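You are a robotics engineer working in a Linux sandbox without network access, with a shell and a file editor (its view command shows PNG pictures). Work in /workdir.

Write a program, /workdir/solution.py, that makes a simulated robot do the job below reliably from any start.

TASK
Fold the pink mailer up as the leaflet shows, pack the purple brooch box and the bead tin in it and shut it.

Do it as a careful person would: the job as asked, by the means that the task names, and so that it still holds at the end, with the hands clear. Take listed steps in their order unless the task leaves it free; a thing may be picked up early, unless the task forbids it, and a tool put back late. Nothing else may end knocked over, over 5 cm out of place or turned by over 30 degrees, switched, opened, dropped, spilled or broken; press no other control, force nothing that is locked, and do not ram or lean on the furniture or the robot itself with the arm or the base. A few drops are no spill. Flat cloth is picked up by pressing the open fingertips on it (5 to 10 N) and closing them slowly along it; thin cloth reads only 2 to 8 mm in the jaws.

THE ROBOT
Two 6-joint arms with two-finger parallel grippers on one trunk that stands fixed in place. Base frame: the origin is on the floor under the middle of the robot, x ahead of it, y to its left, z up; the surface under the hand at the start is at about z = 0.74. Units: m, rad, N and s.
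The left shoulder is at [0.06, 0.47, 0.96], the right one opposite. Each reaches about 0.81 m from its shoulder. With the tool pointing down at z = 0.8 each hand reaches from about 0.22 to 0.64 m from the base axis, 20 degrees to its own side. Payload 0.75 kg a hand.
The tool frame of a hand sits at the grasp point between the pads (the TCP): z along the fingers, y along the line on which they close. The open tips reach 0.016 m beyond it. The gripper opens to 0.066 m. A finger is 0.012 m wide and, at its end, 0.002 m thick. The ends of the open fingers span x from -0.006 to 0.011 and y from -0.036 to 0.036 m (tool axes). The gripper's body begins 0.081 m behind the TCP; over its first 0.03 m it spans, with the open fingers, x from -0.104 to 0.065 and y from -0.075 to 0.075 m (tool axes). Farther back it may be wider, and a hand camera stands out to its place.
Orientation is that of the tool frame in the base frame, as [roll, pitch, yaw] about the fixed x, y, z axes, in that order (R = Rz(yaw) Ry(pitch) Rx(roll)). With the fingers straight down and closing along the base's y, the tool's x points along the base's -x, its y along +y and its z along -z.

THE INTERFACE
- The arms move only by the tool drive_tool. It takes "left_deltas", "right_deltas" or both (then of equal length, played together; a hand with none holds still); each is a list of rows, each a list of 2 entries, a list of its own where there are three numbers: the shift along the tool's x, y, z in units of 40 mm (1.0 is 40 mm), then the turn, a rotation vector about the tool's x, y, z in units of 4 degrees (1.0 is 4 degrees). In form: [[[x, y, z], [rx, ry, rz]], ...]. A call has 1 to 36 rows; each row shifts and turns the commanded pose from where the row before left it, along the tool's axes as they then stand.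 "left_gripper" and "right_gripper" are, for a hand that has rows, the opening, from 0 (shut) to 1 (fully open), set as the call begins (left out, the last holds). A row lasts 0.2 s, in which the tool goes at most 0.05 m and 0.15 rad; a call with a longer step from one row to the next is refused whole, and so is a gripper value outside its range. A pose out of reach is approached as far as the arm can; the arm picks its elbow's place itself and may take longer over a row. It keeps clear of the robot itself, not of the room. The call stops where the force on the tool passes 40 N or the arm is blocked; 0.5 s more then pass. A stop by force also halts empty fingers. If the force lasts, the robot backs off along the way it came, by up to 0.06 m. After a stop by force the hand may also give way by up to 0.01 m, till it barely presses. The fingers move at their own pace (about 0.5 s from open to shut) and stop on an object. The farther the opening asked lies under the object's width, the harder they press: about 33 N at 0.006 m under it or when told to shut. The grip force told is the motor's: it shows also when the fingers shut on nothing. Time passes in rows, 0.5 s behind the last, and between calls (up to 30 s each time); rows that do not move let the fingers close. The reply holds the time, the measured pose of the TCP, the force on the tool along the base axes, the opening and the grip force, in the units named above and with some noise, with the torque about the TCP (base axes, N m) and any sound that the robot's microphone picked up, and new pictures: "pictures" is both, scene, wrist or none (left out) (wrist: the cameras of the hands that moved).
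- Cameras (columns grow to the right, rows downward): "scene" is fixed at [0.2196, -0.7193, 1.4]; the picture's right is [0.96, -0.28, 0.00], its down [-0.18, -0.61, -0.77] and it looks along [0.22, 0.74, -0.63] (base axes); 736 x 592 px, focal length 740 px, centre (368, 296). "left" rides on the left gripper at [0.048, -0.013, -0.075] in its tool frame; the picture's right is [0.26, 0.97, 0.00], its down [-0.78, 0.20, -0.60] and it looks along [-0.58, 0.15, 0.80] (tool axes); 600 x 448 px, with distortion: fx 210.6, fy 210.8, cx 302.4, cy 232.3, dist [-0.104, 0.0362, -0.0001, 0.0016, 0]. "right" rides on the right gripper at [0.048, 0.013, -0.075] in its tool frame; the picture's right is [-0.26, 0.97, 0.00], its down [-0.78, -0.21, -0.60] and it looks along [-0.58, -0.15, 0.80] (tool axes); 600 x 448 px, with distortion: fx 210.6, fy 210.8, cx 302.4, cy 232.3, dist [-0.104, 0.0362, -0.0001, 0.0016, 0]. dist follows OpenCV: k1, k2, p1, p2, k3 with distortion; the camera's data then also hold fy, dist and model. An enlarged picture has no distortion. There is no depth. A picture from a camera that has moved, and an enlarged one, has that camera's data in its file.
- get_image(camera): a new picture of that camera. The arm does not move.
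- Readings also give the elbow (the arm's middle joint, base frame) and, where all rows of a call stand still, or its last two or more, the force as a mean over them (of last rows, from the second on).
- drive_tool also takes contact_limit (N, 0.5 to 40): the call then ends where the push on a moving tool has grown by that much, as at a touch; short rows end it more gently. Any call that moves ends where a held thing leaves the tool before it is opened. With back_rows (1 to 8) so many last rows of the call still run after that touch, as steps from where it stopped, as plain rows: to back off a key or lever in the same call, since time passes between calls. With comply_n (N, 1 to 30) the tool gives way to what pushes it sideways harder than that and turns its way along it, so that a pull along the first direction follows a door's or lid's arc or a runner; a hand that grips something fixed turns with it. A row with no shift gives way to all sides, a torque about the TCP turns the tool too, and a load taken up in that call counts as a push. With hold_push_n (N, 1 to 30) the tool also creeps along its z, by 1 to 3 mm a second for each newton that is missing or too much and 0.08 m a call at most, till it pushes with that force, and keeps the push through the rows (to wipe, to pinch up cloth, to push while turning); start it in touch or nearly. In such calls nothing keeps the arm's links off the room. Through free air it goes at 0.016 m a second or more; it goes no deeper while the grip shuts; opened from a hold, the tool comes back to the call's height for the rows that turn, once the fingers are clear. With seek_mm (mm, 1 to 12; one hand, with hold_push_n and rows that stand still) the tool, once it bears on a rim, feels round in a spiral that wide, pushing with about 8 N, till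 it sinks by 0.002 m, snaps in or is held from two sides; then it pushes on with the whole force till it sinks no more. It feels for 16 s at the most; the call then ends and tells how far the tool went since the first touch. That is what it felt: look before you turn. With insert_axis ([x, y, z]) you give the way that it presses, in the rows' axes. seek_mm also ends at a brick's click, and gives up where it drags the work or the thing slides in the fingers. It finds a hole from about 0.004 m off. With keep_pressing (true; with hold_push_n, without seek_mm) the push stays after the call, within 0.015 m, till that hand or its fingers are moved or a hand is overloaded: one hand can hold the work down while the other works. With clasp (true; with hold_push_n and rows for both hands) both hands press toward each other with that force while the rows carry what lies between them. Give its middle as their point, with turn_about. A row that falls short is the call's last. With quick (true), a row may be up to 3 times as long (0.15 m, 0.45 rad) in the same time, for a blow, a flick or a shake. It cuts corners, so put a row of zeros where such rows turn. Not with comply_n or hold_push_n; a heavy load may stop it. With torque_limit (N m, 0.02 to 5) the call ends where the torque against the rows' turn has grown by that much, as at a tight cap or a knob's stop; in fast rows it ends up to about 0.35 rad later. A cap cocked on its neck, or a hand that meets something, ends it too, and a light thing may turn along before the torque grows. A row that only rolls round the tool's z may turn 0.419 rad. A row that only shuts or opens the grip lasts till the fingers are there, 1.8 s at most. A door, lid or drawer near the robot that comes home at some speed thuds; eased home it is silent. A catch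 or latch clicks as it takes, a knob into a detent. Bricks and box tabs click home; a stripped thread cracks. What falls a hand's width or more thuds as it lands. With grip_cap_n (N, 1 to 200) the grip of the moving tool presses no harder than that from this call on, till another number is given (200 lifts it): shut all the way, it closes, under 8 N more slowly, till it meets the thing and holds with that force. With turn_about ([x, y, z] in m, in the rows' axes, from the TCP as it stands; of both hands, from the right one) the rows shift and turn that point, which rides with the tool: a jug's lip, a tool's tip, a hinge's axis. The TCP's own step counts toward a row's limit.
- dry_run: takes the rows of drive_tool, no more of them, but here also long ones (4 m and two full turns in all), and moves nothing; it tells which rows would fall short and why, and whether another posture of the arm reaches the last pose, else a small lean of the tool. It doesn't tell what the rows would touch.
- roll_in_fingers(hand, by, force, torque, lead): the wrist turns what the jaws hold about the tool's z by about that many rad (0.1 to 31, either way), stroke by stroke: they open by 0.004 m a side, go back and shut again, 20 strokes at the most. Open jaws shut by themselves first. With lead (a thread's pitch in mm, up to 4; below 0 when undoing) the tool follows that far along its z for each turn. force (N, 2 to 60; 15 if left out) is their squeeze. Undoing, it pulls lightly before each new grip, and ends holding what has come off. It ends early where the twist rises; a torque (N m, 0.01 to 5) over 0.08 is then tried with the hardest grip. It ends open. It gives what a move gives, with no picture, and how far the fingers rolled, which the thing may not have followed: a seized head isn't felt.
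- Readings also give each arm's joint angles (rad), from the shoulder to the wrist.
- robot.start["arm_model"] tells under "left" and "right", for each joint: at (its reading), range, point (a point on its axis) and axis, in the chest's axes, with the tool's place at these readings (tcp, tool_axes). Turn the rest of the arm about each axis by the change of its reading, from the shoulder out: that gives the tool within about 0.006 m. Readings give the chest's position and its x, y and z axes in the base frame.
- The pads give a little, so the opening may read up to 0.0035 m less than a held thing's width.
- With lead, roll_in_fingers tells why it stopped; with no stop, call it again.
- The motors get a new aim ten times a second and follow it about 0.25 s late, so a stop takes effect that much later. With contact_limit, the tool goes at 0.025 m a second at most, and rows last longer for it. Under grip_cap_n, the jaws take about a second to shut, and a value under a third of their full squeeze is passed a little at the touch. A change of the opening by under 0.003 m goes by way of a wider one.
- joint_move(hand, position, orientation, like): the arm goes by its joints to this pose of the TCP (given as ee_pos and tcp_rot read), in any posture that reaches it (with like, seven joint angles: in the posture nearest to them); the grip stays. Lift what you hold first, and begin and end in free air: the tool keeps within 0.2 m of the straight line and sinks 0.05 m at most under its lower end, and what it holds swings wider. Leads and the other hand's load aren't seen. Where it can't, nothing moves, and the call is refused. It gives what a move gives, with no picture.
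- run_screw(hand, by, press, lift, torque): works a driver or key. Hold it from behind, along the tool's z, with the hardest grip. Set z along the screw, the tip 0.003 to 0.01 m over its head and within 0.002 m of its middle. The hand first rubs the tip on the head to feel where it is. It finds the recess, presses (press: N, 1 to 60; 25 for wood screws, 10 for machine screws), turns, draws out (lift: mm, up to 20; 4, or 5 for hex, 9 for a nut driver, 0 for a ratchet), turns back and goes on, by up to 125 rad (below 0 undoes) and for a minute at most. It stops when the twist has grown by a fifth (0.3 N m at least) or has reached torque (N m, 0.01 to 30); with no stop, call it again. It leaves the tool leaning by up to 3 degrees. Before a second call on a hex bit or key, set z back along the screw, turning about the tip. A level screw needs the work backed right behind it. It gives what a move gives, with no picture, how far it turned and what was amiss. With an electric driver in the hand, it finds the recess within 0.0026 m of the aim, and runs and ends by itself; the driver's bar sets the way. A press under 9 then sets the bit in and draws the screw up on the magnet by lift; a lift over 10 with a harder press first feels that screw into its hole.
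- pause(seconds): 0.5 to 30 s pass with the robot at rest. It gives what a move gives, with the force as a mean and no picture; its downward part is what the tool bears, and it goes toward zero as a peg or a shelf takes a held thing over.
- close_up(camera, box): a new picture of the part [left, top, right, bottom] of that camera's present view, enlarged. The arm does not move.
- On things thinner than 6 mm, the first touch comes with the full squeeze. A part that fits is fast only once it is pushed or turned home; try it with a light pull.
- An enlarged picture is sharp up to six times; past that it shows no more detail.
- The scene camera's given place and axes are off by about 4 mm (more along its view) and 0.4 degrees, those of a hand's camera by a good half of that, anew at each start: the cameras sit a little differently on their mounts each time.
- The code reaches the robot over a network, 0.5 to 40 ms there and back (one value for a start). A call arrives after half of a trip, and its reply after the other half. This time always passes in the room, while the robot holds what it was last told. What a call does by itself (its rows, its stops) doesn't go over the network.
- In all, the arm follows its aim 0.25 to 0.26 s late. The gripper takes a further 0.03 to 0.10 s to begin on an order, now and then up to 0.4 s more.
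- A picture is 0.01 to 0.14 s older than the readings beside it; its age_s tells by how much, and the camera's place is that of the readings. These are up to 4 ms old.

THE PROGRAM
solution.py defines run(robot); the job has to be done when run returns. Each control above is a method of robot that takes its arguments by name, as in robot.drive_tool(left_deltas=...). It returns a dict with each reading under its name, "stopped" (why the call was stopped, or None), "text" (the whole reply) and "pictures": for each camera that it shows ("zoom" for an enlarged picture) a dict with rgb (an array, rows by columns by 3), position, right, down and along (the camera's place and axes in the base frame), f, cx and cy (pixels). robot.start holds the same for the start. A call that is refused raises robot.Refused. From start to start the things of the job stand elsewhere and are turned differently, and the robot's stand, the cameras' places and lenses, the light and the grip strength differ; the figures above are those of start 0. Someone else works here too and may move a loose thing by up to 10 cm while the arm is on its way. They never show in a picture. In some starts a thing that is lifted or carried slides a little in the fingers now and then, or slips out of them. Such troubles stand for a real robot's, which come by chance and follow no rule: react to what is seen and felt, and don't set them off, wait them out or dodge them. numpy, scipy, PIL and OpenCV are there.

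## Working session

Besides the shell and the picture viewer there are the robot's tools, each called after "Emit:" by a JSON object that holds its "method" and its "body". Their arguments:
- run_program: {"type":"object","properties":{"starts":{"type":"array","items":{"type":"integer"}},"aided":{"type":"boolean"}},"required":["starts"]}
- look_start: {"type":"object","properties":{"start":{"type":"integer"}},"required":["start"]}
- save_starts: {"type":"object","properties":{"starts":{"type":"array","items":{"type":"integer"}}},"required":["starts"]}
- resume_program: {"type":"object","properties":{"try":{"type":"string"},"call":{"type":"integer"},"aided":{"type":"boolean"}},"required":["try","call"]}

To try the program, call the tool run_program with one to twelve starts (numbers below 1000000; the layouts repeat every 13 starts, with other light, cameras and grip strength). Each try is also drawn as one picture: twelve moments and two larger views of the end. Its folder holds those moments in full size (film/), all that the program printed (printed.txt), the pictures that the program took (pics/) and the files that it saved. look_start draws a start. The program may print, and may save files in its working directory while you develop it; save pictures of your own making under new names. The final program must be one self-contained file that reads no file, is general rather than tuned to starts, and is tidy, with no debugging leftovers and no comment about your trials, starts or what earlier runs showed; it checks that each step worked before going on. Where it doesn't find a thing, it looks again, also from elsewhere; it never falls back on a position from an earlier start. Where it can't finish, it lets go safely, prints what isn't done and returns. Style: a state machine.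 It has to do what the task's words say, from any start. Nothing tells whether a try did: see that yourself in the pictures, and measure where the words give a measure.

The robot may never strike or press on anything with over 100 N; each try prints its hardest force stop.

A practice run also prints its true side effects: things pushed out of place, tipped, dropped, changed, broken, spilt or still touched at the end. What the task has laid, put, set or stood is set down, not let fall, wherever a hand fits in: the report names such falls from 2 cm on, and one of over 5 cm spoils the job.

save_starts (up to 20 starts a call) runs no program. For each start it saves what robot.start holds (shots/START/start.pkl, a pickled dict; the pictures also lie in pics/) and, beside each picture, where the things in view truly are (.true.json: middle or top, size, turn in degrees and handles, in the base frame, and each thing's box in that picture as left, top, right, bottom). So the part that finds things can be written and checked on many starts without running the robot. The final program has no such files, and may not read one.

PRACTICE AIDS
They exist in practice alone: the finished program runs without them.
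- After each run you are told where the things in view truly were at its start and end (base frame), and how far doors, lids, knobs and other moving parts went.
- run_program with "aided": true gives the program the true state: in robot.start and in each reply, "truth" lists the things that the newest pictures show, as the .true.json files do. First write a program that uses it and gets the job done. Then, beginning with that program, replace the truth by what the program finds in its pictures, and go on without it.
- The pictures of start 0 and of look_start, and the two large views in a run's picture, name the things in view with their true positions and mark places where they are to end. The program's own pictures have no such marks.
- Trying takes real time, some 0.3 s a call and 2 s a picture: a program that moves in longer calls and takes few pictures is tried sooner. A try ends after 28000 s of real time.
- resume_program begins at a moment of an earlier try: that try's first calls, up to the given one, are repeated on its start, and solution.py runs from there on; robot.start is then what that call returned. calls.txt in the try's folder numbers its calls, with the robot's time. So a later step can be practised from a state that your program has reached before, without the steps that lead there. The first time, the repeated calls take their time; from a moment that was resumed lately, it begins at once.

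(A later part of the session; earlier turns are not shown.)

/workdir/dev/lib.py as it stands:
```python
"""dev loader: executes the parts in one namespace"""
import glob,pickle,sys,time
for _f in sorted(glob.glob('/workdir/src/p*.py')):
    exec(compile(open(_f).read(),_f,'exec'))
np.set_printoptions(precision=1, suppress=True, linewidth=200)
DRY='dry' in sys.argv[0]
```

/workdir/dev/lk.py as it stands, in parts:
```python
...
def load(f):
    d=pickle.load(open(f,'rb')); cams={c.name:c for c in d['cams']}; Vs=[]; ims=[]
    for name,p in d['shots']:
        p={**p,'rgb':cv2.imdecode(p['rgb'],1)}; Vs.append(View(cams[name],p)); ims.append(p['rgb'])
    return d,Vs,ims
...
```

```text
Going to pack the brooch box and the bead tin.
Going to shut the lid.

start 35: the program ran to its end; ended at 1011 s after 596 calls; force stops 0; side effects: none; picture: runs/081_start35/film.png
truly, at the start (base frame, m): pink mailer middle [0.282, 0.103, 0.741], turned -107.0 degrees; purple brooch box middle [0.467, 0.385, 0.749], turned 41.0 degrees; pink mailer inside top [0.286, 0.102, 0.743], turned -107.0 degrees; bead tin middle [0.43, -0.248, 0.748], turned -142.0 degrees; pink mailer left wall top middle [0.33, 0.258, 0.741], turned to 0.0 degrees (shut 90.0, open 0.0); pink mailer left outer wall middle [0.32, 0.226, 0.741], turned to 0.0 degrees (shut 90.0, open 0.0); pink mailer left inner wall middle [0.34, 0.29, 0.741], turned to 0.0 degrees (shut 90.0, open 0.0); pink mailer left back ear middle [0.405, 0.192, 0.741], turned to 0.0 degrees (shut 90.0, open 0.0); pink mailer left front ear middle [0.232, 0.247, 0.741], turned to -0.0 degrees (shut 90.0, open 0.0); pink mailer left lid wing middle [0.49, 0.152, 0.741], turned to 0.0 degrees (shut 90.0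, open 0.0); pink mailer back wall middle [0.37, 0.075, 0.741], turned to -0.0 degrees (shut 90.0, open 0.0); pink mailer front wall middle [0.194, 0.13, 0.741], turned to 0.0 degrees (shut 90.0, open 0.0); pink mailer lid middle [0.456, 0.048, 0.741], turned to -0.0 degrees (shut 90.0, open 0.0); pink mailer right back ear middle [0.332, -0.041, 0.741], turned to 0.0 degrees (shut 90.0, open 0.0); pink mailer right wall top middle [0.233, -0.053, 0.741], turned to 0.0 degrees (shut 90.0, open 0.0); pink mailer right outer wall middle [0.243, -0.02, 0.741], turned to 0.0 degrees (shut 90.0, open 0.0)
truly, at the end (base frame, m): pink mailer middle [0.375, 0.001, 0.741], turned -91.0 degrees; pink mailer right wall top middle [0.374, -0.094, 0.803], turned to 80.3 degrees (shut 90.0, open 0.0); pink mailer left wall top middle [0.376, 0.097, 0.802], turned to 91.2 degrees (shut 90.0, open 0.0); pink mailer right front ear middle [0.337, -0.093, 0.773], turned to 89.5 degrees (shut 90.0, open 0.0); pink mailer left front ear middle [0.339, 0.097, 0.773], turned to 89.5 degrees (shut 90.0, open 0.0); pink mailer right lid wing middle [0.374, -0.085, 0.778], turned to 92.7 degrees (shut 90.0, open 0.0); pink mailer left lid wing middle [0.376, 0.089, 0.778], turned to 89.0 degrees (shut 90.0, open 0.0); pink mailer right outer wall middle [0.374, -0.097, 0.772], turned to 89.6 degrees (shut 90.0, open 0.0); pink mailer right inner wall middle [0.374, -0.09, 0.774], turned to 99.0 degrees (shut 90.0, open 0.0); pink mailer left outer wall middle [0.376, 0.1, 0.772], turned to 89.6 degrees (shut 90.0, open 0.0); pink mailer left inner wall middle [0.376, 0.093, 0.772], turned to 88.2 degrees (shut 90.0, open 0.0); pink mailer front wall middle [0.311, 0.002, 0.772], turned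 to 84.9 degrees (shut 90.0, open 0.0); pink mailer lid middle [0.375, 0.001, 0.8], turned to 90.9 degrees (shut 90.0, open 0.0); pink mailer tuck flap middle [0.316, 0.002, 0.771], turned to 88.5 degrees (shut 90.0, open 0.0); pink mailer back wall middle [0.436, 0.001, 0.772], turned to 91.3 degrees (shut 90.0, open 0.0)
truly, parts that move: pink mailer left wall top turns from 90 (shut) to 0 (open) degrees: 0 at the start, -0.2 to 92.3 on the way, 91.2 at the end; pink mailer left outer wall turns from 90 (shut) to 0 (open) degrees: 0 at the start, -0.1 to 93.1 on the way, 89.6 at the end; pink mailer left inner wall turns from 90 (shut) to 0 (open) degrees: 0 at the start, -0.1 to 117.7 on the way, 88.2 at the end; pink mailer left back ear turns from 90 (shut) to 0 (open) degrees: 0 at the start, -42.7 to 141.5 on the way, 89.5 at the end; pink mailer left front ear turns from 90 (shut) to 0 (open) degrees: -0 at the start, -27.9 to 138.6 on the way, 89.5 at the end; pink mailer left lid wing turns from 90 (shut) to 0 (open) degrees: 0 at the start, -12.9 to 158.4 on the way, 89 at the end; pink mailer back wall turns from 90 (shut) to 0 (open) degrees: -0 at the start, -0 to 151.9 on the way, 91.3 at the end; pink mailer front wall turns from 90 (shut) to 0 (open) degrees: 0 at the start, 0 to 146.8 on the way, 84.9 at the end
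Going to find the blank.
Going to move the things clear of the blank.
Going to bring the mailer into reach.
Going to raise the back wall.
Going to bend the front wall off the table.
Going to raise the front wall.
Going to fold the ears in.
Going to fold the ears in.
Going to bend the side flaps off the table.
Going to raise the side flaps.
Going to roll the side walls over the ears.
Going to bend the side flaps off the table.
Going to raise the side flaps.
Going to roll the side walls over the ears.
Going to bring the mailer into reach.
Going to bend the lid's wings.
Going to crease the lid's wings.
Going to crease the lid's wings.
Going to bend the tuck flap.
Going to pack the brooch box and the bead tin.
Going to pack the brooch box and the bead tin.
Going to shut the lid.

start 36: the program ran to its end; ended at 1042 s after 609 calls; force stops 0; side effects: none; picture: runs/081_start36/film.png
truly, at the start (base frame, m): pink mailer middle [0.345, 0.169, 0.741], turned -97.0 degrees; purple brooch box middle [0.458, 0.47, 0.749], turned 156.0 degrees; pink mailer inside top [0.349, 0.168, 0.743], turned -97.0 degrees; bead tin middle [0.489, -0.223, 0.748], turned 153.0 degrees; pink mailer left inner wall middle [0.368, 0.363, 0.741], turned to 0.0 degrees (shut 90.0, open 0.0); pink mailer left wall top middle [0.364, 0.33, 0.741], turned to 0.0 degrees (shut 90.0, open 0.0); pink mailer right inner wall middle [0.322, -0.026, 0.741], turned to 0.0 degrees (shut 90.0, open 0.0); pink mailer right wall top middle [0.326, 0.007, 0.741], turned to 0.0 degrees (shut 90.0, open 0.0); pink mailer right outer wall middle [0.33, 0.04, 0.741], turned to 0.0 degrees (shut 90.0, open 0.0); pink mailer left outer wall middle [0.36, 0.297, 0.741], turned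 to 0.0 degrees (shut 90.0, open 0.0); pink mailer right front ear middle [0.241, 0.058, 0.741], turned to -0.0 degrees (shut 90.0, open 0.0); pink mailer left back ear middle [0.449, 0.28, 0.741], turned to 0.0 degrees (shut 90.0, open 0.0); pink mailer left front ear middle [0.269, 0.301, 0.741], turned to -0.0 degrees (shut 90.0, open 0.0); pink mailer right back ear middle [0.421, 0.037, 0.741], turned to 0.0 degrees (shut 90.0, open 0.0); pink mailer front wall middle [0.254, 0.179, 0.741], turned to 0.0 degrees (shut 90.0, open 0.0); pink mailer left lid wing middle [0.54, 0.256, 0.741], turned to 0.0 degrees (shut 90.0, open 0.0)
truly, at the end (base frame, m): pink mailer middle [0.379, 0.001, 0.741], turned -91.0 degrees; pink mailer left wall top middle [0.381, 0.097, 0.802], turned to 91.2 degrees (shut 90.0, open 0.0); pink mailer right wall top middle [0.377, -0.094, 0.803], turned to 83.9 degrees (shut 90.0, open 0.0); pink mailer left front ear middle [0.344, 0.097, 0.773], turned to 89.5 degrees (shut 90.0, open 0.0); pink mailer right front ear middle [0.34, -0.093, 0.773], turned to 89.5 degrees (shut 90.0, open 0.0); pink mailer left lid wing middle [0.381, 0.088, 0.778], turned to 90.5 degrees (shut 90.0, open 0.0); pink mailer left outer wall middle [0.381, 0.1, 0.772], turned to 89.6 degrees (shut 90.0, open 0.0); pink mailer right lid wing middle [0.377, -0.085, 0.778], turned to 91.4 degrees (shut 90.0, open 0.0); pink mailer left inner wall middle [0.381, 0.093, 0.772], turned to 88.1 degrees (shut 90.0, open 0.0); pink mailer right outer wall middle [0.377, -0.097, 0.772], turned to 89.6 degrees (shut 90.0, open 0.0); pink mailer right inner wall middle [0.377, -0.09, 0.773], turned to 95.4 degrees (shut 90.0, open 0.0); pink mailer front wall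 middle [0.315, 0.003, 0.772], turned to 84.9 degrees (shut 90.0, open 0.0); pink mailer tuck flap middle [0.32, 0.003, 0.771], turned to 88.5 degrees (shut 90.0, open 0.0); pink mailer lid middle [0.379, 0.001, 0.8], turned to 90.9 degrees (shut 90.0, open 0.0); pink mailer back wall middle [0.44, 0.0, 0.772], turned to 91.3 degrees (shut 90.0, open 0.0)
truly, parts that move: pink mailer left inner wall turns from 90 (shut) to 0 (open) degrees: 0 at the start, -0.1 to 113.9 on the way, 88.1 at the end; pink mailer left wall top turns from 90 (shut) to 0 (open) degrees: 0 at the start, -0.4 to 91.7 on the way, 91.2 at the end; pink mailer right inner wall turns from 90 (shut) to 0 (open) degrees: 0 at the start, 0 to 109.3 on the way, 95.4 at the end; pink mailer right wall top turns from 90 (shut) to 0 (open) degrees: 0 at the start, -0.2 to 88.2 on the way, 83.9 at the end; pink mailer right outer wall turns from 90 (shut) to 0 (open) degrees: 0 at the start, -0.1 to 91.4 on the way, 89.6 at the end; pink mailer left outer wall turns from 90 (shut) to 0 (open) degrees: 0 at the start, -0.1 to 92.4 on the way, 89.6 at the end; pink mailer right front ear turns from 90 (shut) to 0 (open) degrees: -0 at the start, -53.1 to 137.6 on the way, 89.5 at the end; pink mailer left back ear turns from 90 (shut) to 0 (open) degrees: 0 at the start, -63.1 to 142.2 on the way, 89.6 at the end
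Going to find the blank.
Going to move the things clear of the blank.
Going to bring the mailer into reach.
Going to bring the mailer into reach.
Going to raise the back wall.
Going to bend the front wall off the table.
Going to raise the front wall.
Going to fold the ears in.
Going to fold the ears in.
Going to bend the side flaps off the table.
Going to raise the side flaps.
Going to roll the side walls over the ears.
Going to bend the side flaps off the table.
Going to raise the side flaps.
Going to roll the side walls over the ears.
Going to bring the mailer into reach.
Going to bend the lid's wings.
Going to crease the lid's wings.
Going to crease the lid's wings.
Going to bend the tuck flap.
Going to pack the brooch box and the bead tin.
Going to pack the brooch box and the bead tin.
Going to shut the lid.

start 38: the program ran to its end; ended at 1026 s after 610 calls; force stops 0; side effects: none; picture: runs/081_start38/film.png
truly, at the start (base frame, m): pink mailer middle [0.317, 0.098, 0.741], turned -75.0 degrees; purple brooch box middle [0.361, 0.31, 0.749], turned 14.0 degrees; pink mailer inside top [0.321, 0.099, 0.743], turned -75.0 degrees; bead tin middle [0.46, -0.244, 0.748], turned -111.0 degrees; pink mailer left lid wing middle [0.466, 0.252, 0.741], turned to 0.0 degrees (shut 90.0, open 0.0); pink mailer left back ear middle [0.373, 0.24, 0.741], turned to 0.0 degrees (shut 90.0, open 0.0); pink mailer right wall top middle [0.36, -0.059, 0.741], turned to 0.0 degrees (shut 90.0, open 0.0); pink mailer right outer wall middle [0.351, -0.027, 0.741], turned to 0.0 degrees (shut 90.0, open 0.0); pink mailer right inner wall middle [0.369, -0.092, 0.741], turned to 0.0 degrees (shut 90.0, open 0.0); pink mailer right front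 ear middle [0.262, -0.044, 0.741], turned to -0.0 degrees (shut 90.0, open 0.0); pink mailer lid middle [0.494, 0.145, 0.741], turned to -0.0 degrees (shut 90.0, open 0.0); pink mailer right back ear middle [0.437, 0.003, 0.741], turned to 0.0 degrees (shut 90.0, open 0.0); pink mailer tuck flap middle [0.577, 0.168, 0.741], turned to -0.0 degrees (shut 90.0, open 0.0); pink mailer back wall middle [0.406, 0.122, 0.741], turned to -0.0 degrees (shut 90.0, open 0.0); pink mailer left outer wall middle [0.284, 0.222, 0.741], turned to 0.0 degrees (shut 90.0, open 0.0); pink mailer left wall top middle [0.275, 0.255, 0.741], turned to 0.0 degrees (shut 90.0, open 0.0)
truly, at the end (base frame, m): pink mailer middle [0.37, 0.002, 0.742], turned -93.0 degrees; pink mailer left wall top middle [0.374, 0.097, 0.802], turned to 95.0 degrees (shut 90.0, open 0.0); pink mailer right wall top middle [0.365, -0.093, 0.803], turned to 80.6 degrees (shut 90.0, open 0.0); pink mailer left front ear middle [0.338, 0.099, 0.773], turned to 89.5 degrees (shut 90.0, open 0.0); pink mailer right front ear middle [0.329, -0.091, 0.773], turned to 89.5 degrees (shut 90.0, open 0.0); pink mailer left lid wing middle [0.374, 0.089, 0.778], turned to 89.7 degrees (shut 90.0, open 0.0); pink mailer right lid wing middle [0.366, -0.084, 0.778], turned to 91.4 degrees (shut 90.0, open 0.0); pink mailer left outer wall middle [0.375, 0.101, 0.772], turned to 89.6 degrees (shut 90.0, open 0.0); pink mailer right outer wall middle [0.365, -0.096, 0.772], turned to 89.6 degrees (shut 90.0, open 0.0); pink mailer left inner wall middle [0.374, 0.094, 0.772], turned to 85.3 degrees (shut 90.0, open 0.0); pink mailer right inner wall middle [0.365, -0.089, 0.774], turned to 98.6 degrees (shut 90.0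, open 0.0); pink mailer front wall middle [0.306, 0.005, 0.772], turned to 85.4 degrees (shut 90.0, open 0.0); pink mailer lid middle [0.37, 0.002, 0.8], turned to 90.9 degrees (shut 90.0, open 0.0); pink mailer tuck flap middle [0.311, 0.005, 0.771], turned to 88.6 degrees (shut 90.0, open 0.0); pink mailer back wall middle [0.431, -0.001, 0.772], turned to 91.3 degrees (shut 90.0, open 0.0)
truly, parts that move: pink mailer left lid wing turns from 90 (shut) to 0 (open) degrees: 0 at the start, -12.7 to 159.5 on the way, 89.7 at the end; pink mailer left back ear turns from 90 (shut) to 0 (open) degrees: 0 at the start, -37.8 to 145.1 on the way, 89.6 at the end; pink mailer right wall top turns from 90 (shut) to 0 (open) degrees: 0 at the start, -0.1 to 88.9 on the way, 80.6 at the end; pink mailer right outer wall turns from 90 (shut) to 0 (open) degrees: 0 at the start, -0.1 to 91.4 on the way, 89.6 at the end; pink mailer right inner wall turns from 90 (shut) to 0 (open) degrees: 0 at the start, 0 to 108.9 on the way, 98.6 at the end; pink mailer right front ear turns from 90 (shut) to 0 (open) degrees: -0 at the start, -54.5 to 140.5 on the way, 89.5 at the end; pink mailer lid turns from 90 (shut) to 0 (open) degrees: -0 at the start, -10.8 to 91 on the way, 90.9 at the end; pink mailer right back ear turns from 90 (shut) to 0 (open) degrees: 0 at the start, -37.8 to 141.7 on the way, 89.6 at the end
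Going to find the blank.
Going to move the things clear of the blank.
Going to move the things clear of the blank.
Going to bring the mailer into reach.
Going to raise the back wall.
Going to bend the front wall off the table.
Going to raise the front wall.
Going to fold the ears in.
Going to fold the ears in.
Going to bend the side flaps off the table.
Going to raise the side flaps.
Going to roll the side walls over the ears.
Going to bend the side flaps off the table.
Going to raise the side flaps.
Going to roll the side walls over the ears.
Going to bring the mailer into reach.
Going to bend the lid's wings.
Going to crease the lid's wings.
Going to crease the lid's wings.
Going to bend the tuck flap.
Going to pack the brooch box and the bead tin.
Going to pack the brooch box and the bead tin.
Going to shut the lid.
```

```bash
cd /workdir; cp -r src src_1350; for d in runs/081_start*; do echo "== ${d#runs/081_}: pry $(grep -h ' pry ' $d/out.txt | sed -E 's/.*pry ([0-9]+) ([0-9.]+).*/\1:\2/' | tr '\n' ' ') | $(grep -h 'pried' $d/out.txt | grep -oE 'llw=[-0-9]+|dM\[[^]]*\]' | tr '\n' ' ') | clicks $(grep -c click $d/out.txt) | $(grep -h 'force .* felt' $d/out.txt | grep -oE 'force [0-9.]+ felt [0-9]+ rounds [0-9]+' | tr '\n' ';')"; grep -hE ">>|!!|STOP" $d/out.txt | cut -c1-130; done
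```

```text
== start15: pry 13:4.7 17:4.9 21:37.7 13:6.1 17:5.6 21:4.2 25:3.4 29:6.4 33:13.1  | dM[-1 0 -0] dM[1 -1 -0] llw=19  | clicks 2 | force 22.0 felt 31 rounds 3;force 10.0 felt 14 rounds 0;
!! Trying to raise the back wall: the card is not between the jaws.
 [380]>> heard: click, click
 [465]>> heard: click, click
== start26: pry 13:5.1 17:4.6 21:4.6 25:5.0 29:7.3 33:10.8  | dM[-0 0 -0] llw=17  | clicks 2 | force 18.0 felt 24 rounds 2;force 10.0 felt 8 rounds 0;
 [338]>> heard: click, click
 [423]>> heard: click, click
== start27: pry 13:3.7 17:3.3 21:3.0 25:3.1 29:38.4  | dM[0 -1 -0] llw=7  | clicks 2 | force 25.2 felt 35 rounds 4;force 10.0 felt 11 rounds 0;
 [323]>> heard: click, click
 [413]>> heard: click, click
== start29: pry 13:6.1 17:5.7 21:4.3 25:2.7 29:4.0 33:12.8  | dM[-2 2 -0] llw=20  | clicks 2 | force 22.0 felt 32 rounds 3;force 10.0 felt 13 rounds 0;
 [344]>> heard: click, click
 [428]>> heard: click, click
!! Trying to pack the brooch box and the bead tin: the bead tin is not square between the jaws.
[619] STOPPED stopped in row 8 (right hand): the held thing left the tool; the commanded pose is now the
== start30: pry 13:4.2 17:3.3 21:2.5 25:35.5 13:9.1 17:12.0 21:27.6  | dM[-1 3 -0] llw=6 dM[-1 1 1] llw=28  | clicks 2 | force 22.0 felt 30 rounds 3;force 10.0 felt 17 rounds 0;
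!! Trying to move the things clear of the blank: the bead tin is not square between the jaws.
!! Trying to raise the back wall: the card is not between the jaws.
 [395]>> heard: click, click
 [479]>> heard: click, click
== start31: pry 13:3.3 17:3.5 21:2.4 25:2.6 29:5.7 33:11.0  | dM[-1 1 -0] llw=18  | clicks 2 | force 25.2 felt 32 rounds 4;force 10.0 felt 16 rounds 0;
 [358]>> heard: click, click
 [443]>> heard: click, click
== start32: pry 13:4.4 17:4.9 21:3.6 25:1.8 29:3.5 33:5.6  | dM[-1 1 -1] llw=14  | clicks 2 | force 22.0 felt 30 rounds 3;force 10.0 felt 15 rounds 0;
 [323]>> heard: click, click
 [408]>> heard: click, click
!! Trying to pack the brooch box and the bead tin: the brooch box is not square between the jaws.
[599] STOPPED stopped in row 7 (right hand): the held thing left the tool; the commanded pose is now the
== start33: pry 13:2.4 17:2.8 21:3.0 25:2.6 29:5.4 33:8.8  | dM[-2 1 -0] llw=17  | clicks 2 | force 14.0 felt 22 rounds 1;force 10.0 felt 13 rounds 0;
 [321]>> heard: click, click
 [416]>> heard: click, click
[587] STOPPED stopped in row 8 (right hand): the held thing left the tool; the commanded pose is now the
== start35: pry 13:5.6 17:5.0 21:3.7 25:3.8 29:4.7 33:9.0  | dM[1 -1 -1] llw=16  | clicks 2 | force 18.0 felt 29 rounds 2;force 10.0 felt 15 rounds 0;
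 [322]>> heard: click, click
 [407]>> heard: click, click
[578] STOPPED stopped in row 6 (right hand): the held thing left the tool; the commanded pose is now the
== start36: pry 13:4.6 17:4.1 21:2.0 25:1.8 29:1.9 33:8.4  | dM[0 3 -0] llw=16  | clicks 2 | force 10.0 felt 18 rounds 0;force 10.0 felt 21 rounds 0;
 [338]>> heard: click, click
 [423]>> heard: click, click
== start38: pry 13:4.0 17:4.7 21:4.7 25:3.6 29:5.4 33:10.5  | dM[-1 2 0] llw=18  | clicks 2 | force 10.0 felt 20 rounds 0;force 10.0 felt 20 rounds 0;
 [336]>> heard: click, click
 [421]>> heard: click, click
[592] STOPPED stopped in row 7 (right hand): the held thing left the tool; the commanded pose is now the
== start8: pry 13:6.6 17:6.6 21:5.9 25:37.3 13:3.7 17:4.9 21:33.4  | dM[-1 2 -0] dM[-2 2 -0] llw=30  | clicks 2 | force 22.0 felt 28 rounds 3;force 10.0 felt 17 rounds 0;
!! Trying to raise the back wall: the card is not between the jaws.
 [414]>> heard: click, click
 [498]>> heard: click, click
```

View /workdir/runs/081_start32/film.png

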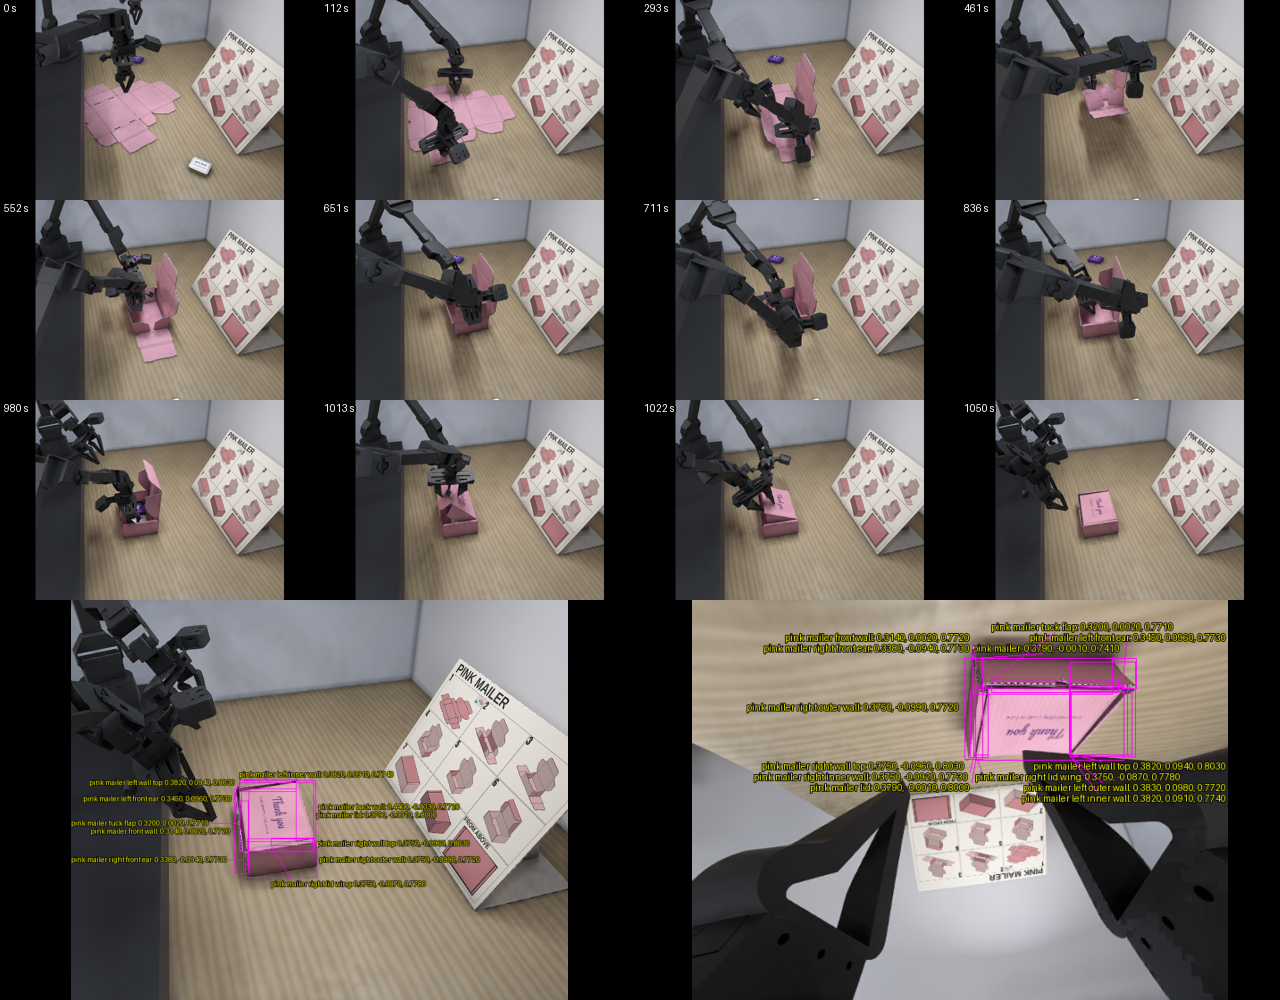

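```bash
cd /workdir; for s in 29 32; do echo "== $s"; awk '/PACK/{f=1} f' runs/081_start$s/out.txt | cut -c1-170; done; echo == 30; awk '/CLEAR/{f=1} /BACK_WALL/{f=0} f' runs/081_start30/out.txt | cut -c1-170
```

```text
== 29
[537 917s] PACK brooch box @41:32
 [539 921s] hover brooch box 0.87 [402 393 90] err[1.7 -0.7 -0.4]
 [547 939s] set dM[-2 1 -0] liw=93 lwt=86 riw=94 |l [-29 -9 7] e[-0.4 0.9 -0.9] w62
 [556 949s] look [379 -5 -91] q92 err[-1.7 0.9 -0.3]
 [556 949s] packed brooch box [-30 -1 3] 0.48
 [556 949s] packed bead tin [-10 12 3] -0.39
[556 949s] PACK bead tin @42:14
 [558 953s] hover bead tin 0.95 [405 -394 90] err[-2.8 -0.6 -0.4]
!! Trying to pack the brooch box and the bead tin: the bead tin is not square between the jaws.
 [573 972s] look [379 -5 -91] q95 err[-1.8 0.9 -0.3]
 [573 972s] packed brooch box [-30 -1 3] 0.48
 [573 972s] packed bead tin [-10 -16 3] -0.39
[573 972s] PACK bead tin @42:40
 [575 976s] hover bead tin 0.83 [401 -332 90] err[-3.5 -1.7 -0.4]
 [577 978s] hover bead tin 0.95 [402 -331 90] err[-2.5 -0.7 -0.4]
 [585 995s] set dM[-2 1 -0] liw=93 lwt=86 riw=94 |l [-145 -105 203] e[-2.9 -0.1 2.9] w66 |r [32 -7 8] e[-1.5 3 0.3] w55
 [594 1005s] look [379 -4 -91] q91 err[-1.4 0.7 -0.2]
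 [594 1005s] packed brooch box [-32 -1 3] 0.43
 [594 1005s] packed bead tin [32 -1 3] 0.54
[594 1005s] SHUT @43:23
 [601 1023s] 82 0.7 dM[-1 1 -0] bw=91 l=11 liw=90 lwt=90 tf=56 |l [-93 -21 62] e[-0.2 0.8 -0.9] w0 |r [19 31 171] e[-0.9 -3.8 -0.2] w66
 [603 1025s] 70 0.7 dM[-1 1 -0] bw=91 l=19 liw=90 lwt=90 tf=70 |l [-93 -21 62] e[-0.3 0.9 -0.8] w0
 [605 1027s] 58 0.9 dM[-1 1 -0] bw=91 l=33 liw=90 lwt=90 tf=78 |l [-93 -21 62] e[-0.4 0.9 -0.7] w0 |r [18 -7 145] e[-1.9 -1.4 1.2] w58
 [607 1029s] 48 1.3 dM[-1 1 -0] bw=91 l=43 liw=90 lwt=90 tf=89 |l [-93 -21 62] e[-0.6 1 -0.7] w0 |r [18 -19 129] e[-2.5 -2.1 1.6] w54
 [609 1031s] 41 1.7 dM[-1 1 -0] bw=91 l=50 liw=90 lwt=90 tf=101 |l [-93 -21 62] e[-0.9 1 -0.7] w0 |r [17 -24 116] e[-2.9 -2.3 1.1] w49
 [611 1032s] 37 2.1 dM[-1 1 -0] bw=91 l=54 liw=90 lwt=91 tf=108 |l [-94 -21 62] e[-1.1 1.1 -0.7] w0 |r [17 -26 108] e[-3.1 -2.1 0.2] w47
 [613 1033s] 34 2.3 dM[-1 1 1] bw=91 l=58 liw=90 lwt=91 tf=114 |l [-94 -21 62] e[-1.3 0.9 -0.6] w0 |r [17 -26 102] e[-2.9 -1.3 -0.3] w44
 [615 1035s] 26 2.3 dM[-1 2 1] bw=91 l=64 liw=90 lwt=91 tf=115 |l [-94 -21 62] e[-1.3 0.9 -0.5] w0 |r [18 -30 90] e[-2.1 -0.1 -0.1] w44
 [617 1036s] 20 1.2 dM[-1 2 1] bw=91 l=66 liw=89 lwt=91 tf=116 |l [-94 -21 62] e[-1.3 0.8 -0.5] w0 |r [21 -28 81] e[1.4 6.3 0.5] w49
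[619] STOPPED stopped in row 8 (right hand): the held thing left the tool; the commanded pose is now the
 [620 1041s] turned dM[-1 2 1] bw=91 l=77 liw=88 lwt=92 tf=97 |l [-92 -21 61] e[0.4 0.7 -2 ] w0 |r [23 -40 86] e[2.8 0.4 -1.5] w48
 [622 1043s] down dM[-1 1 1] bw=91 l=91 liw=88 lwt=92 tf=88 |l [-92 -21 60] e[0.6 0.7 -2.1] w0 |r [24 -42 66] e[3.5 1.1 -1.5] w47
 [625 1053s] free dM[-1 1 1] bw=91 l=91 liw=88 lwt=92 tf=88 |l [-92 -21 60] e[0.6 0.7 -2.2] w0 |r [21 -43 130] e[1.4 -0.4 0.2] w48
 [637 1065s] look [379 -2 -91] q95 err[-1.5 1.3 -0.2] bw=89 l=108(91!) tf=90 liw=98(88!)
[637 1065s] DONE
== 32
[516 891s] PACK brooch box @41:04
 [518 896s] hover brooch box 0.77 [452 475 54] err[-4.2 2.8 -0.7]
!! Trying to pack the brooch box and the bead tin: the brooch box is not square between the jaws.
 [533 915s] look [380 1 -92] q97 err[1.4 -0.4 0.1]
 [533 915s] packed brooch box [-44 -56 3] -0.50
[533 915s] PACK brooch box @41:32
 [535 920s] hover brooch box 0.78 [526 460 54] err[-3.1 2.2 0.3]
 [537 926s] hover brooch box 0.79 [527 461 -126] err[-2.1 3.2 0.3]
 [546 948s] set dM[1 -0 -1] lwt=79 |l [-31 -9 6] e[-2 0.9 -1.4] w62
 [555 958s] look [380 1 -93] q96 err[1.7 -0.4 -0.7]
 [555 958s] packed brooch box [-32 1 3] 0.59
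 [555 958s] packed bead tin [-55 -25 3] -0.42
[555 958s] PACK bead tin @42:28
 [557 963s] hover bead tin 0.92 [401 -394 90] err[5.1 1.5 -0.7]
 [565 980s] set dM[2 -0 -1] lwt=79 |l [-142 -107 200] e[-2.9 -1.5 0.1] w66 |r [32 -6 7] e[-1.3 3.8 -0.8] w55
 [574 990s] look [380 1 -93] q99 err[1.6 -0.4 -0.7]
 [574 990s] packed brooch box [-36 0 3] 0.52
 [574 990s] packed bead tin [30 -3 3] 0.43
[574 990s] SHUT @43:07
 [581 1008s] 82 0.4 dM[2 -0 -1] bw=89 l=12 lwt=79 tf=57 |l [-93 -20 64] e[-0.4 1.8 -0.3] w0 |r [17 33 171] e[-3.2 -2 -0.4] w66
 [583 1010s] 70 0.1 dM[2 -0 -1] bw=91 l=18 lwt=79 tf=71 |l [-93 -20 64] e[-0.5 1.7 -0.2] w0 |r [18 14 162] e[-2.4 1.4 1.6] w61
 [585 1012s] 58 0.6 dM[2 -0 -1] bw=91 l=32 lwt=79 tf=77 |l [-93 -20 64] e[-0.4 1.9 -0.3] w0 |r [17 -8 146] e[-2.6 -2.6 1.5] w58
 [587 1014s] 48 1.4 dM[2 -0 -1] bw=91 l=43 lwt=79 tf=84 |l [-93 -20 64] e[-0.6 1.8 -0.2] w0 |r [17 -22 129] e[-2.6 -4.9 1.5] w54
 [589 1016s] 41 1.3 dM[2 -0 -1] bw=91 l=47 lwt=79 tf=103 |l [-94 -20 64] e[-1.4 1.7 -0.4] w0 |r [17 -21 119] e[-2.7 0.6 3.8] w49
 [591 1017s] 37 1.5 dM[2 -0 0] bw=91 l=52 lwt=79 tf=108 |l [-94 -20 64] e[-1.4 1.8 -0.4] w0 |r [17 -25 109] e[-2.5 -1.1 1.3] w47
 [593 1018s] 34 1.8 dM[2 -0 0] bw=91 l=56 lwt=79 tf=113 |l [-94 -20 64] e[-1.4 1.7 -0.3] w0 |r [17 -26 102] e[-2.5 -1.6 -0.5] w44
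 [595 1020s] 26 1.6 dM[2 1 0] bw=91 l=62 lwt=79 tf=116 |l [-94 -20 64] e[-1.5 1.7 -0.3] w0 |r [19 -28 90] e[-1.5 1.4 -0.2] w44
 [597 1022s] 20 0.7 dM[2 1 0] bw=91 l=66 lwt=79 tf=114 |l [-94 -20 64] e[-1.5 1.6 -0.3] w0 |r [20 -29 81] e[-0.2 5.1 0.9] w48
[599] STOPPED stopped in row 7 (right hand): the held thing left the tool; the commanded pose is now the
 [600 1026s] turned dM[2 1 0] bw=91 l=75 lwt=79 tf=97 |l [-93 -20 64] e[-0.6 1.9 -0.3] w0 |r [23 -39 86] e[2.7 1.2 -1.2] w48
 [602 1028s] down dM[2 1 0] bw=91 l=91 lwt=79 tf=88 |l [-93 -20 64] e[-0.7 2 -0.3] w0 |r [25 -43 65] e[4.8 0.2 -2.6] w48
 [605 1038s] free dM[2 1 0] bw=91 l=91 tf=88 |l [-93 -20 64] e[-0.7 2 -0.3] w0 |r [22 -43 130] e[2.3 0.4 -0.4] w47
 [617 1049s] look [381 2 -92] q96 err[2.2 -0.2 0 ] bw=89 l=112(91!) tf=94(88!)
[617 1049s] DONE
== 30
[40 62s] CLEAR brooch box @19:55
 [42 68s] hover brooch box 0.90 [470 302 44] err[0.1 0.1 -1.5]
 [56 88s] look [292 100 -99] q98 err[-0.1 0.1 0 ]
[56 88s] CLEAR bead tin @20:30
 [58 95s] hover bead tin 0.88 [428 -225 36] err[-1.8 -0.5 -0.5]
!! Trying to move the things clear of the blank: the bead tin is not square between the jaws.
 [73 116s] look [292 100 -99] q98 err[-0 0.1 0 ]
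[73 116s] CLEAR bead tin @21:05
 [75 122s] hover bead tin 0.90 [353 -224 38] err[-2.8 -0.8 -0.5]
 [89 142s] look [292 100 -99] q97 err[-0 0 -0]
[89 142s] PLACE (305, 25, -88) @21:39
 [98 163s] slid dM[-1 2 -0] |l [-186 -5 2] e[-0.6 -1.6 -0.6] w0 |r [212 50 3] e[9.1 4.3 0.2] w0
 [107 175s] look [305 26 -88] q96 err[0.5 0.6 0.8]
```

```bash
cd /workdir; for d in runs/081_start*; do echo "${d#runs/081_}: $(grep -h ' look ' $d/out.txt | grep -oE ' q[0-9/]+' | tr -d 'q' | tr -d '\n') || $(grep -h ' survey' $d/out.txt | grep -oE 'minshare [0-9.]+')"; grep -h 'packed' $d/out.txt | tail -2 | cut -c1-70 | tr '\n' ';'; echo; tail -2 $d/out.txt | head -1 | cut -c1-150; done
```

```text
start15:  95 96 95 94 94 95 95 96 93 92 90 90 91 91 92 96 92 92 93 90 93 93 94 90 || minshare 0.87
 [611 1042s] packed brooch box [-33 -7 3] 0.54; [611 1042s] packed bead tin [29 -9 3] 0.77;
 [651 1099s] look [382 3 -95] q90 err[-0.5 -0.6 0.2] bw=90 l=104(91!) tf=90
start26:  96 94 96 95 96 93 96 95 91 94 91 93 95 94 94 96 97 96 95 94 95 96 95 || minshare 0.87
 [569 993s] packed brooch box [-34 4 3] 0.58; [569 993s] packed bead tin [30 -6 3] 0.70;
 [609 1050s] look [379 4 -94] q95 err[-0.6 0.9 0.2] bw=89 l=111(91!) tf=90
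start27:  95 96 94 92 88 92 91 93 89 89 90 91 95 92 93 92 93 91 90 91 93 95 || minshare 0.81
 [559 955s] packed brooch box [-32 -1 3] 0.38; [559 955s] packed bead tin [30 -9 3] 0.56;
 [599 1010s] look [382 -1 -91] q95 err[0.1 -1.2 -0.1] bw=89 l=105(91!) tf=90
start29:  93 91 92 94 84 83 90 88 85 89 81/81/81 90 84 90 89 94 88 89 91 92 92 95 91 95 || minshare 0.78
 [594 1005s] packed brooch box [-32 -1 3] 0.43; [594 1005s] packed bead tin [32 -1 3] 0.54;
 [637 1065s] look [379 -2 -91] q95 err[-1.5 1.3 -0.2] bw=89 l=108(91!) tf=90 liw=98(88!)
start30:  98 98 98 97 96 96 94 93 93 92 92 90 89 90 91 93 91 94 97 95 93 97 96 94 95 || minshare 0.87
 [626 1071s] packed brooch box [-34 -4 3] 0.45; [626 1071s] packed bead tin [32 -6 3] 0.59;
 [666 1128s] look [381 3 -92] q95 err[0.2 0.6 0.6] bw=89 l=110(91!) tf=90
start31:  98 98 98 96 95 93 94 94 92 93 89 91 94 95 96 93 94 95 93 94 93 95 95 96 || minshare 0.89
 [589 1038s] packed brooch box [-34 6 3] 0.65; [589 1038s] packed bead tin [28 -0 3] 0.54;
 [629 1095s] look [383 4 -93] q96 err[-1.1 0.4 0.7] bw=90 l=112(91!) tf=90
start32:  95 97 96 95 96 93 94 94 92 91 92 94 96 95 95 95 94 95 95 97 96 99 96 || minshare 0.88
 [574 990s] packed brooch box [-36 0 3] 0.52; [574 990s] packed bead tin [30 -3 3] 0.43;
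 [617 1049s] look [381 2 -92] q96 err[2.2 -0.2 0 ] bw=89 l=112(91!) tf=94(88!)
start33:  97 96 98 97 96 96 95 96 96 94 96 96 95 96 100 98 97 95 97 96 97 100 || minshare 0.9
 [562 960s] packed brooch box [-31 8 3] 0.63; [562 960s] packed bead tin [32 -4 3] 0.75;
 [605 1019s] look [380 6 -94] q100 err[0.4 -0.4 -0.2] bw=90 l=108(91!) tf=90 liw=98(88!)
start35:  97 97 97 96 92 96 95 91 92 91 94 94 94 94 96 97 95 95 96 96 95 95 || minshare 0.87
 [553 952s] packed brooch box [-32 -3 3] 0.55; [553 952s] packed bead tin [30 -9 3] 0.68;
 [596 1011s] look [376 0 -91] q95 err[1.3 -0.6 -0.7] bw=90 l=110(91!) tf=90
start36:  97 98 96 96 95 95 98 95 95 93 93 94 95 95 96 96 94 94 95 94 93 93 98 || minshare 0.84
 [569 985s] packed brooch box [-32 0 3] 0.47; [569 985s] packed bead tin [32 -6 3] 0.81;
 [609 1041s] look [380 1 -91] q98 err[0.4 1.1 0.7] bw=90 l=105(91!) tf=90
start38:  96 96 97 96 96 96 97 96 94 93 94 95 95 93 97 98 97 97 98 96 97 97 95 || minshare 0.82
 [567 966s] packed brooch box [-32 -7 3] 0.43; [567 966s] packed bead tin [31 -11 3] 0.77;
 [610 1026s] look [375 2 -93] q95 err[0.8 0.9 -0.2] bw=89 l=107(91!) tf=90 lwt=82(95!) liw=98(85!)
start8:  96 97 97 96 96 96 96 94 95 97 95 95 94 93 98 99 99 99 99 97 99 98 98 98 99 98 || minshare 0.8
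 [647 1113s] packed brooch box [-30 -7 3] 0.45; [647 1113s] packed bead tin [36 -1 3] 0.59;
 [687 1171s] look [374 -7 -88] q98 err[0.2 -0.2 0.2] bw=90 l=109(91!) tf=90 liw=98(88!)
```

```bash
cd /workdir; echo "packed scores:"; grep -h 'packed' runs/081_start*/out.txt runs/079_start*/out.txt runs/078_start*/out.txt runs/076_start*/out.txt | awk '{print $NF}' | sort -n | tr '\n' ' '; cd dev; python - <<'EOF'
from lib import *
import glob,pickle
for d in sorted(glob.glob('/workdir/runs/081_start*')):
    fs=sorted(glob.glob(d+'/look*.pkl'))
    o=d[-7:]
    for f in fs[-2:]:
        L=pickle.load(open(f,'rb')); a=L['fit'][1]; A=L['A']
        o+='  | '+' '.join(f"{k}={a[n]:.0f}({A.get(k,np.nan):.0f})" for k,n in(('bw','back'),('fw','front'),('l','lid'),('tf','tuck'),('llw',('wing',-1)),('rlw',('wing',1))))
    print(o)
EOF
```

```text
packed scores:
-0.50 -0.50 -0.50 -0.50 -0.50 -0.50 -0.50 -0.50 -0.50 -0.50 -0.50 -0.50 -0.50 -0.50 -0.50 -0.50 -0.50 -0.50 -0.50 -0.50 -0.50 -0.50 -0.44 -0.44 -0.42 -0.42 -0.42 -0.42 -0.41 -0.41 -0.40 -0.40 -0.40 -0.39 -0.39 -0.39 -0.39 -0.39 -0.38 -0.38 -0.37 -0.37 -0.37 -0.37 -0.36 -0.35 -0.12 0.38 0.40 0.42 0.42 0.43 0.43 0.43 0.43 0.45 0.45 0.46 0.47 0.48 0.48 0.48 0.48 0.49 0.51 0.51 0.52 0.52 0.52 0.52 0.54 0.54 0.54 0.54 0.54 0.54 0.55 0.56 0.57 0.58 0.58 0.59 0.59 0.59 0.59 0.59 0.59 0.59 0.60 0.61 0.61 0.61 0.63 0.63 0.64 0.65 0.65 0.66 0.67 0.68 0.69 0.70 0.70 0.75 0.76 0.76 0.77 0.77 0.78 0.78 0.81 start15  | bw=85(nan) fw=84(84) l=1(1) tf=50(50) llw=90(89) rlw=94(92)  | bw=90(91) fw=85(84) l=104(91) tf=90(89) llw=90(89) rlw=94(92)
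start26  | bw=84(84) fw=84(84) l=-1(-1) tf=51(51) llw=89(90) rlw=92(92)  | bw=89(91) fw=85(84) l=111(91) tf=90(88) llw=89(90) rlw=93(92)
start27  | bw=84(nan) fw=84(84) l=-0(0) tf=50(50) llw=92(92) rlw=91(92)  | bw=89(91) fw=84(84) l=105(91) tf=90(88) llw=92(92) rlw=91(92)
start29  | bw=84(84) fw=84(84) l=-0(-1) tf=51(50) llw=91(92) rlw=93(92)  | bw=89(91) fw=85(85) l=108(91) tf=90(88) llw=93(92) rlw=93(92)
start30  | bw=84(84) fw=84(84) l=0(-1) tf=50(50) llw=89(89) rlw=92(90)  | bw=89(91) fw=85(84) l=110(91) tf=90(88) llw=91(89) rlw=92(90)
start31  | bw=84(84) fw=84(84) l=-1(-1) tf=50(50) llw=92(92) rlw=95(91)  | bw=90(91) fw=85(84) l=112(91) tf=90(88) llw=96(92) rlw=96(91)
start32  | bw=84(84) fw=84(84) l=0(-0) tf=49(50) llw=91(91) rlw=95(93)  | bw=89(91) fw=85(84) l=112(91) tf=94(88) llw=91(91) rlw=95(93)
start33  | bw=84(84) fw=84(84) l=-1(-1) tf=51(50) llw=93(92) rlw=88(89)  | bw=90(91) fw=85(85) l=108(91) tf=90(88) llw=93(92) rlw=91(89)
start35  | bw=84(nan) fw=84(85) l=-0(-0) tf=50(50) llw=89(89) rlw=94(93)  | bw=90(91) fw=85(85) l=110(91) tf=90(88) llw=92(89) rlw=94(93)
start36  | bw=84(84) fw=84(84) l=-4(-4) tf=49(49) llw=91(91) rlw=96(91)  | bw=90(91) fw=85(85) l=105(91) tf=90(88) llw=91(90) rlw=96(91)
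start38  | bw=83(85) fw=85(85) l=1(-1) tf=49(50) llw=89(90) rlw=91(91)  | bw=89(91) fw=86(85) l=107(91) tf=90(89) llw=89(90) rlw=91(91)
_start8  | bw=84(85) fw=84(85) l=0(-1) tf=50(51) llw=91(91) rlw=92(91)  | bw=90(91) fw=85(85) l=109(91) tf=90(88) llw=91(91) rlw=92(91)
```

```bash
cd /workdir; for d in runs/081_start*; do echo "${d#runs/081_}: $(awk '/^\[[0-9]+ [0-9]+s\] [A-Z]/{st=$3 $4} / look /{ if(st~/BACK_WALL|FRONT|FLAP/){ s=$0; sub(/.*err\[[^]]*\]/,"",s); n=split(s,w," "); o=""; for(i=1;i<=n;i++) if(w[i]~/^(bw|fw|l|low|row)=/) o=o " " w[i]; sub(/@.*/,"",st); gsub(/_WALL|_CREASE|RONT|ACK/,"",st); printf "%s:%s; ", st, o} }' $d/out.txt)"; done; for d in runs/081_start*; do echo "${d#runs/081_}: $(awk '/^\[[0-9]+ [0-9]+s\] [A-Z]/{st=$3 $4} / look /{ if(st~/EARS|WING|TUCK/){ s=$0; sub(/.*err\[[^]]*\]/,"",s); n=split(s,w," "); o=""; for(i=1;i<=n;i++) if(w[i]~/^(bw|fw|l|.be|.fe|.lw|tf)=/) o=o " " w[i]; sub(/@.*/,"",st); printf "%s;", o} }' $d/out.txt)"; done
```

```text
start15: B:; B: bw=83; F: fw=21; F: fw=87; FLAP-1: low=13; FLAP-1: low=43; FLAP1: row=12; FLAP1: row=45; 
start26: B: bw=83; F: fw=19; F: fw=86; FLAP-1: low=12; FLAP-1: low=44; FLAP1: row=13; FLAP1: row=44; 
start27: B: bw=83; F: fw=20; F: fw=87; FLAP-1: low=12; FLAP-1: low=44; FLAP1: row=13; FLAP1: row=45; 
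start29: B: bw=78; F: fw=21; F: fw=85; FLAP-1: low=13; FLAP-1: low=44; FLAP1: row=13; FLAP1: row=44; 
start30: B:; B: bw=82; F: fw=20; F: fw=88; FLAP-1: low=12; FLAP-1: low=42; FLAP1: row=13; FLAP1: row=44; 
start31: B: bw=82; F: fw=19; F: fw=87; FLAP-1: low=13; FLAP-1: low=44; FLAP1: row=13; FLAP1: row=46; 
start32: B: bw=82; F: fw=21; F: fw=87; FLAP-1: low=13; FLAP-1: low=44; FLAP1: row=14; FLAP1: row=45; 
start33: B: bw=83; F: fw=20; F: fw=87; FLAP-1: low=13; FLAP-1: low=44; FLAP1: row=13; FLAP1: row=44; 
start35: B: bw=83; F: fw=21; F: fw=86; FLAP-1: low=13; FLAP-1: low=44; FLAP1: row=12; FLAP1: row=44; 
start36: B: bw=87; F: fw=21; F: fw=89; FLAP-1: low=12; FLAP-1: low=44; FLAP1: row=13; FLAP1: row=45; 
start38: B: bw=82; F: fw=20; F: fw=90; FLAP-1: low=12; FLAP-1: low=45; FLAP1: row=13; FLAP1: row=44; 
start8: B:; B: bw=78; F: fw=21; F: fw=85; FLAP-1: low=12; FLAP-1: low=45; FLAP1: row=12; FLAP1: row=43; 
start15:  fw=81 lbe=79 lfe=78; rbe=81 rfe=81; llw=48 rlw=45; llw=90; rlw=89; tf=50;
start26:  fw=78 lbe=82 lfe=83; rbe=82 rfe=79; llw=48 rlw=46; llw=90; rlw=92; tf=51;
start27:  fw=82 lbe=84 lfe=77; rbe=84 rfe=79; llw=45 rlw=47; llw=93; rlw=90; tf=50;
start29:  fw=79 lbe=85 lfe=78; rbe=80 rfe=82; llw=47 rlw=48; llw=91; rlw=92; tf=51;
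start30:  fw=82 lbe=82 lfe=79; rbe=82 rfe=77; llw=46 rlw=47; llw=89; rlw=91; tf=50;
start31:  fw=79 lbe=83 lfe=81; rbe=84 rfe=77; llw=48 rlw=46; llw=93; rlw=92; tf=50 rlw=96;
start32:  fw=81 lbe=81 lfe=80; rbe=83 rfe=78; llw=47 rlw=46; llw=94; rlw=89; tf=49 rlw=94;
start33:  fw=79 lbe=85 lfe=81; rbe=82 rfe=79; llw=47 rlw=46; llw=93; rlw=88; tf=51;
start35:  fw=81 lbe=83 lfe=80; rbe=82 rfe=80; llw=47 rlw=48; llw=89; rlw=89; tf=50;
start36:  fw=84 bw=83 lbe=82 lfe=79; rbe=83 rfe=78; llw=48 rlw=46; llw=92; rlw=94; tf=49 rlw=96(91!);
start38:  fw=84 lbe=83 lfe=79; rbe=80 rfe=75; llw=48 rlw=47; llw=91; rlw=92; tf=49;
start8:  fw=77 lbe=82 lfe=87; rbe=83 rfe=75; llw=45 rlw=49; llw=92; rlw=92; tf=50;
```

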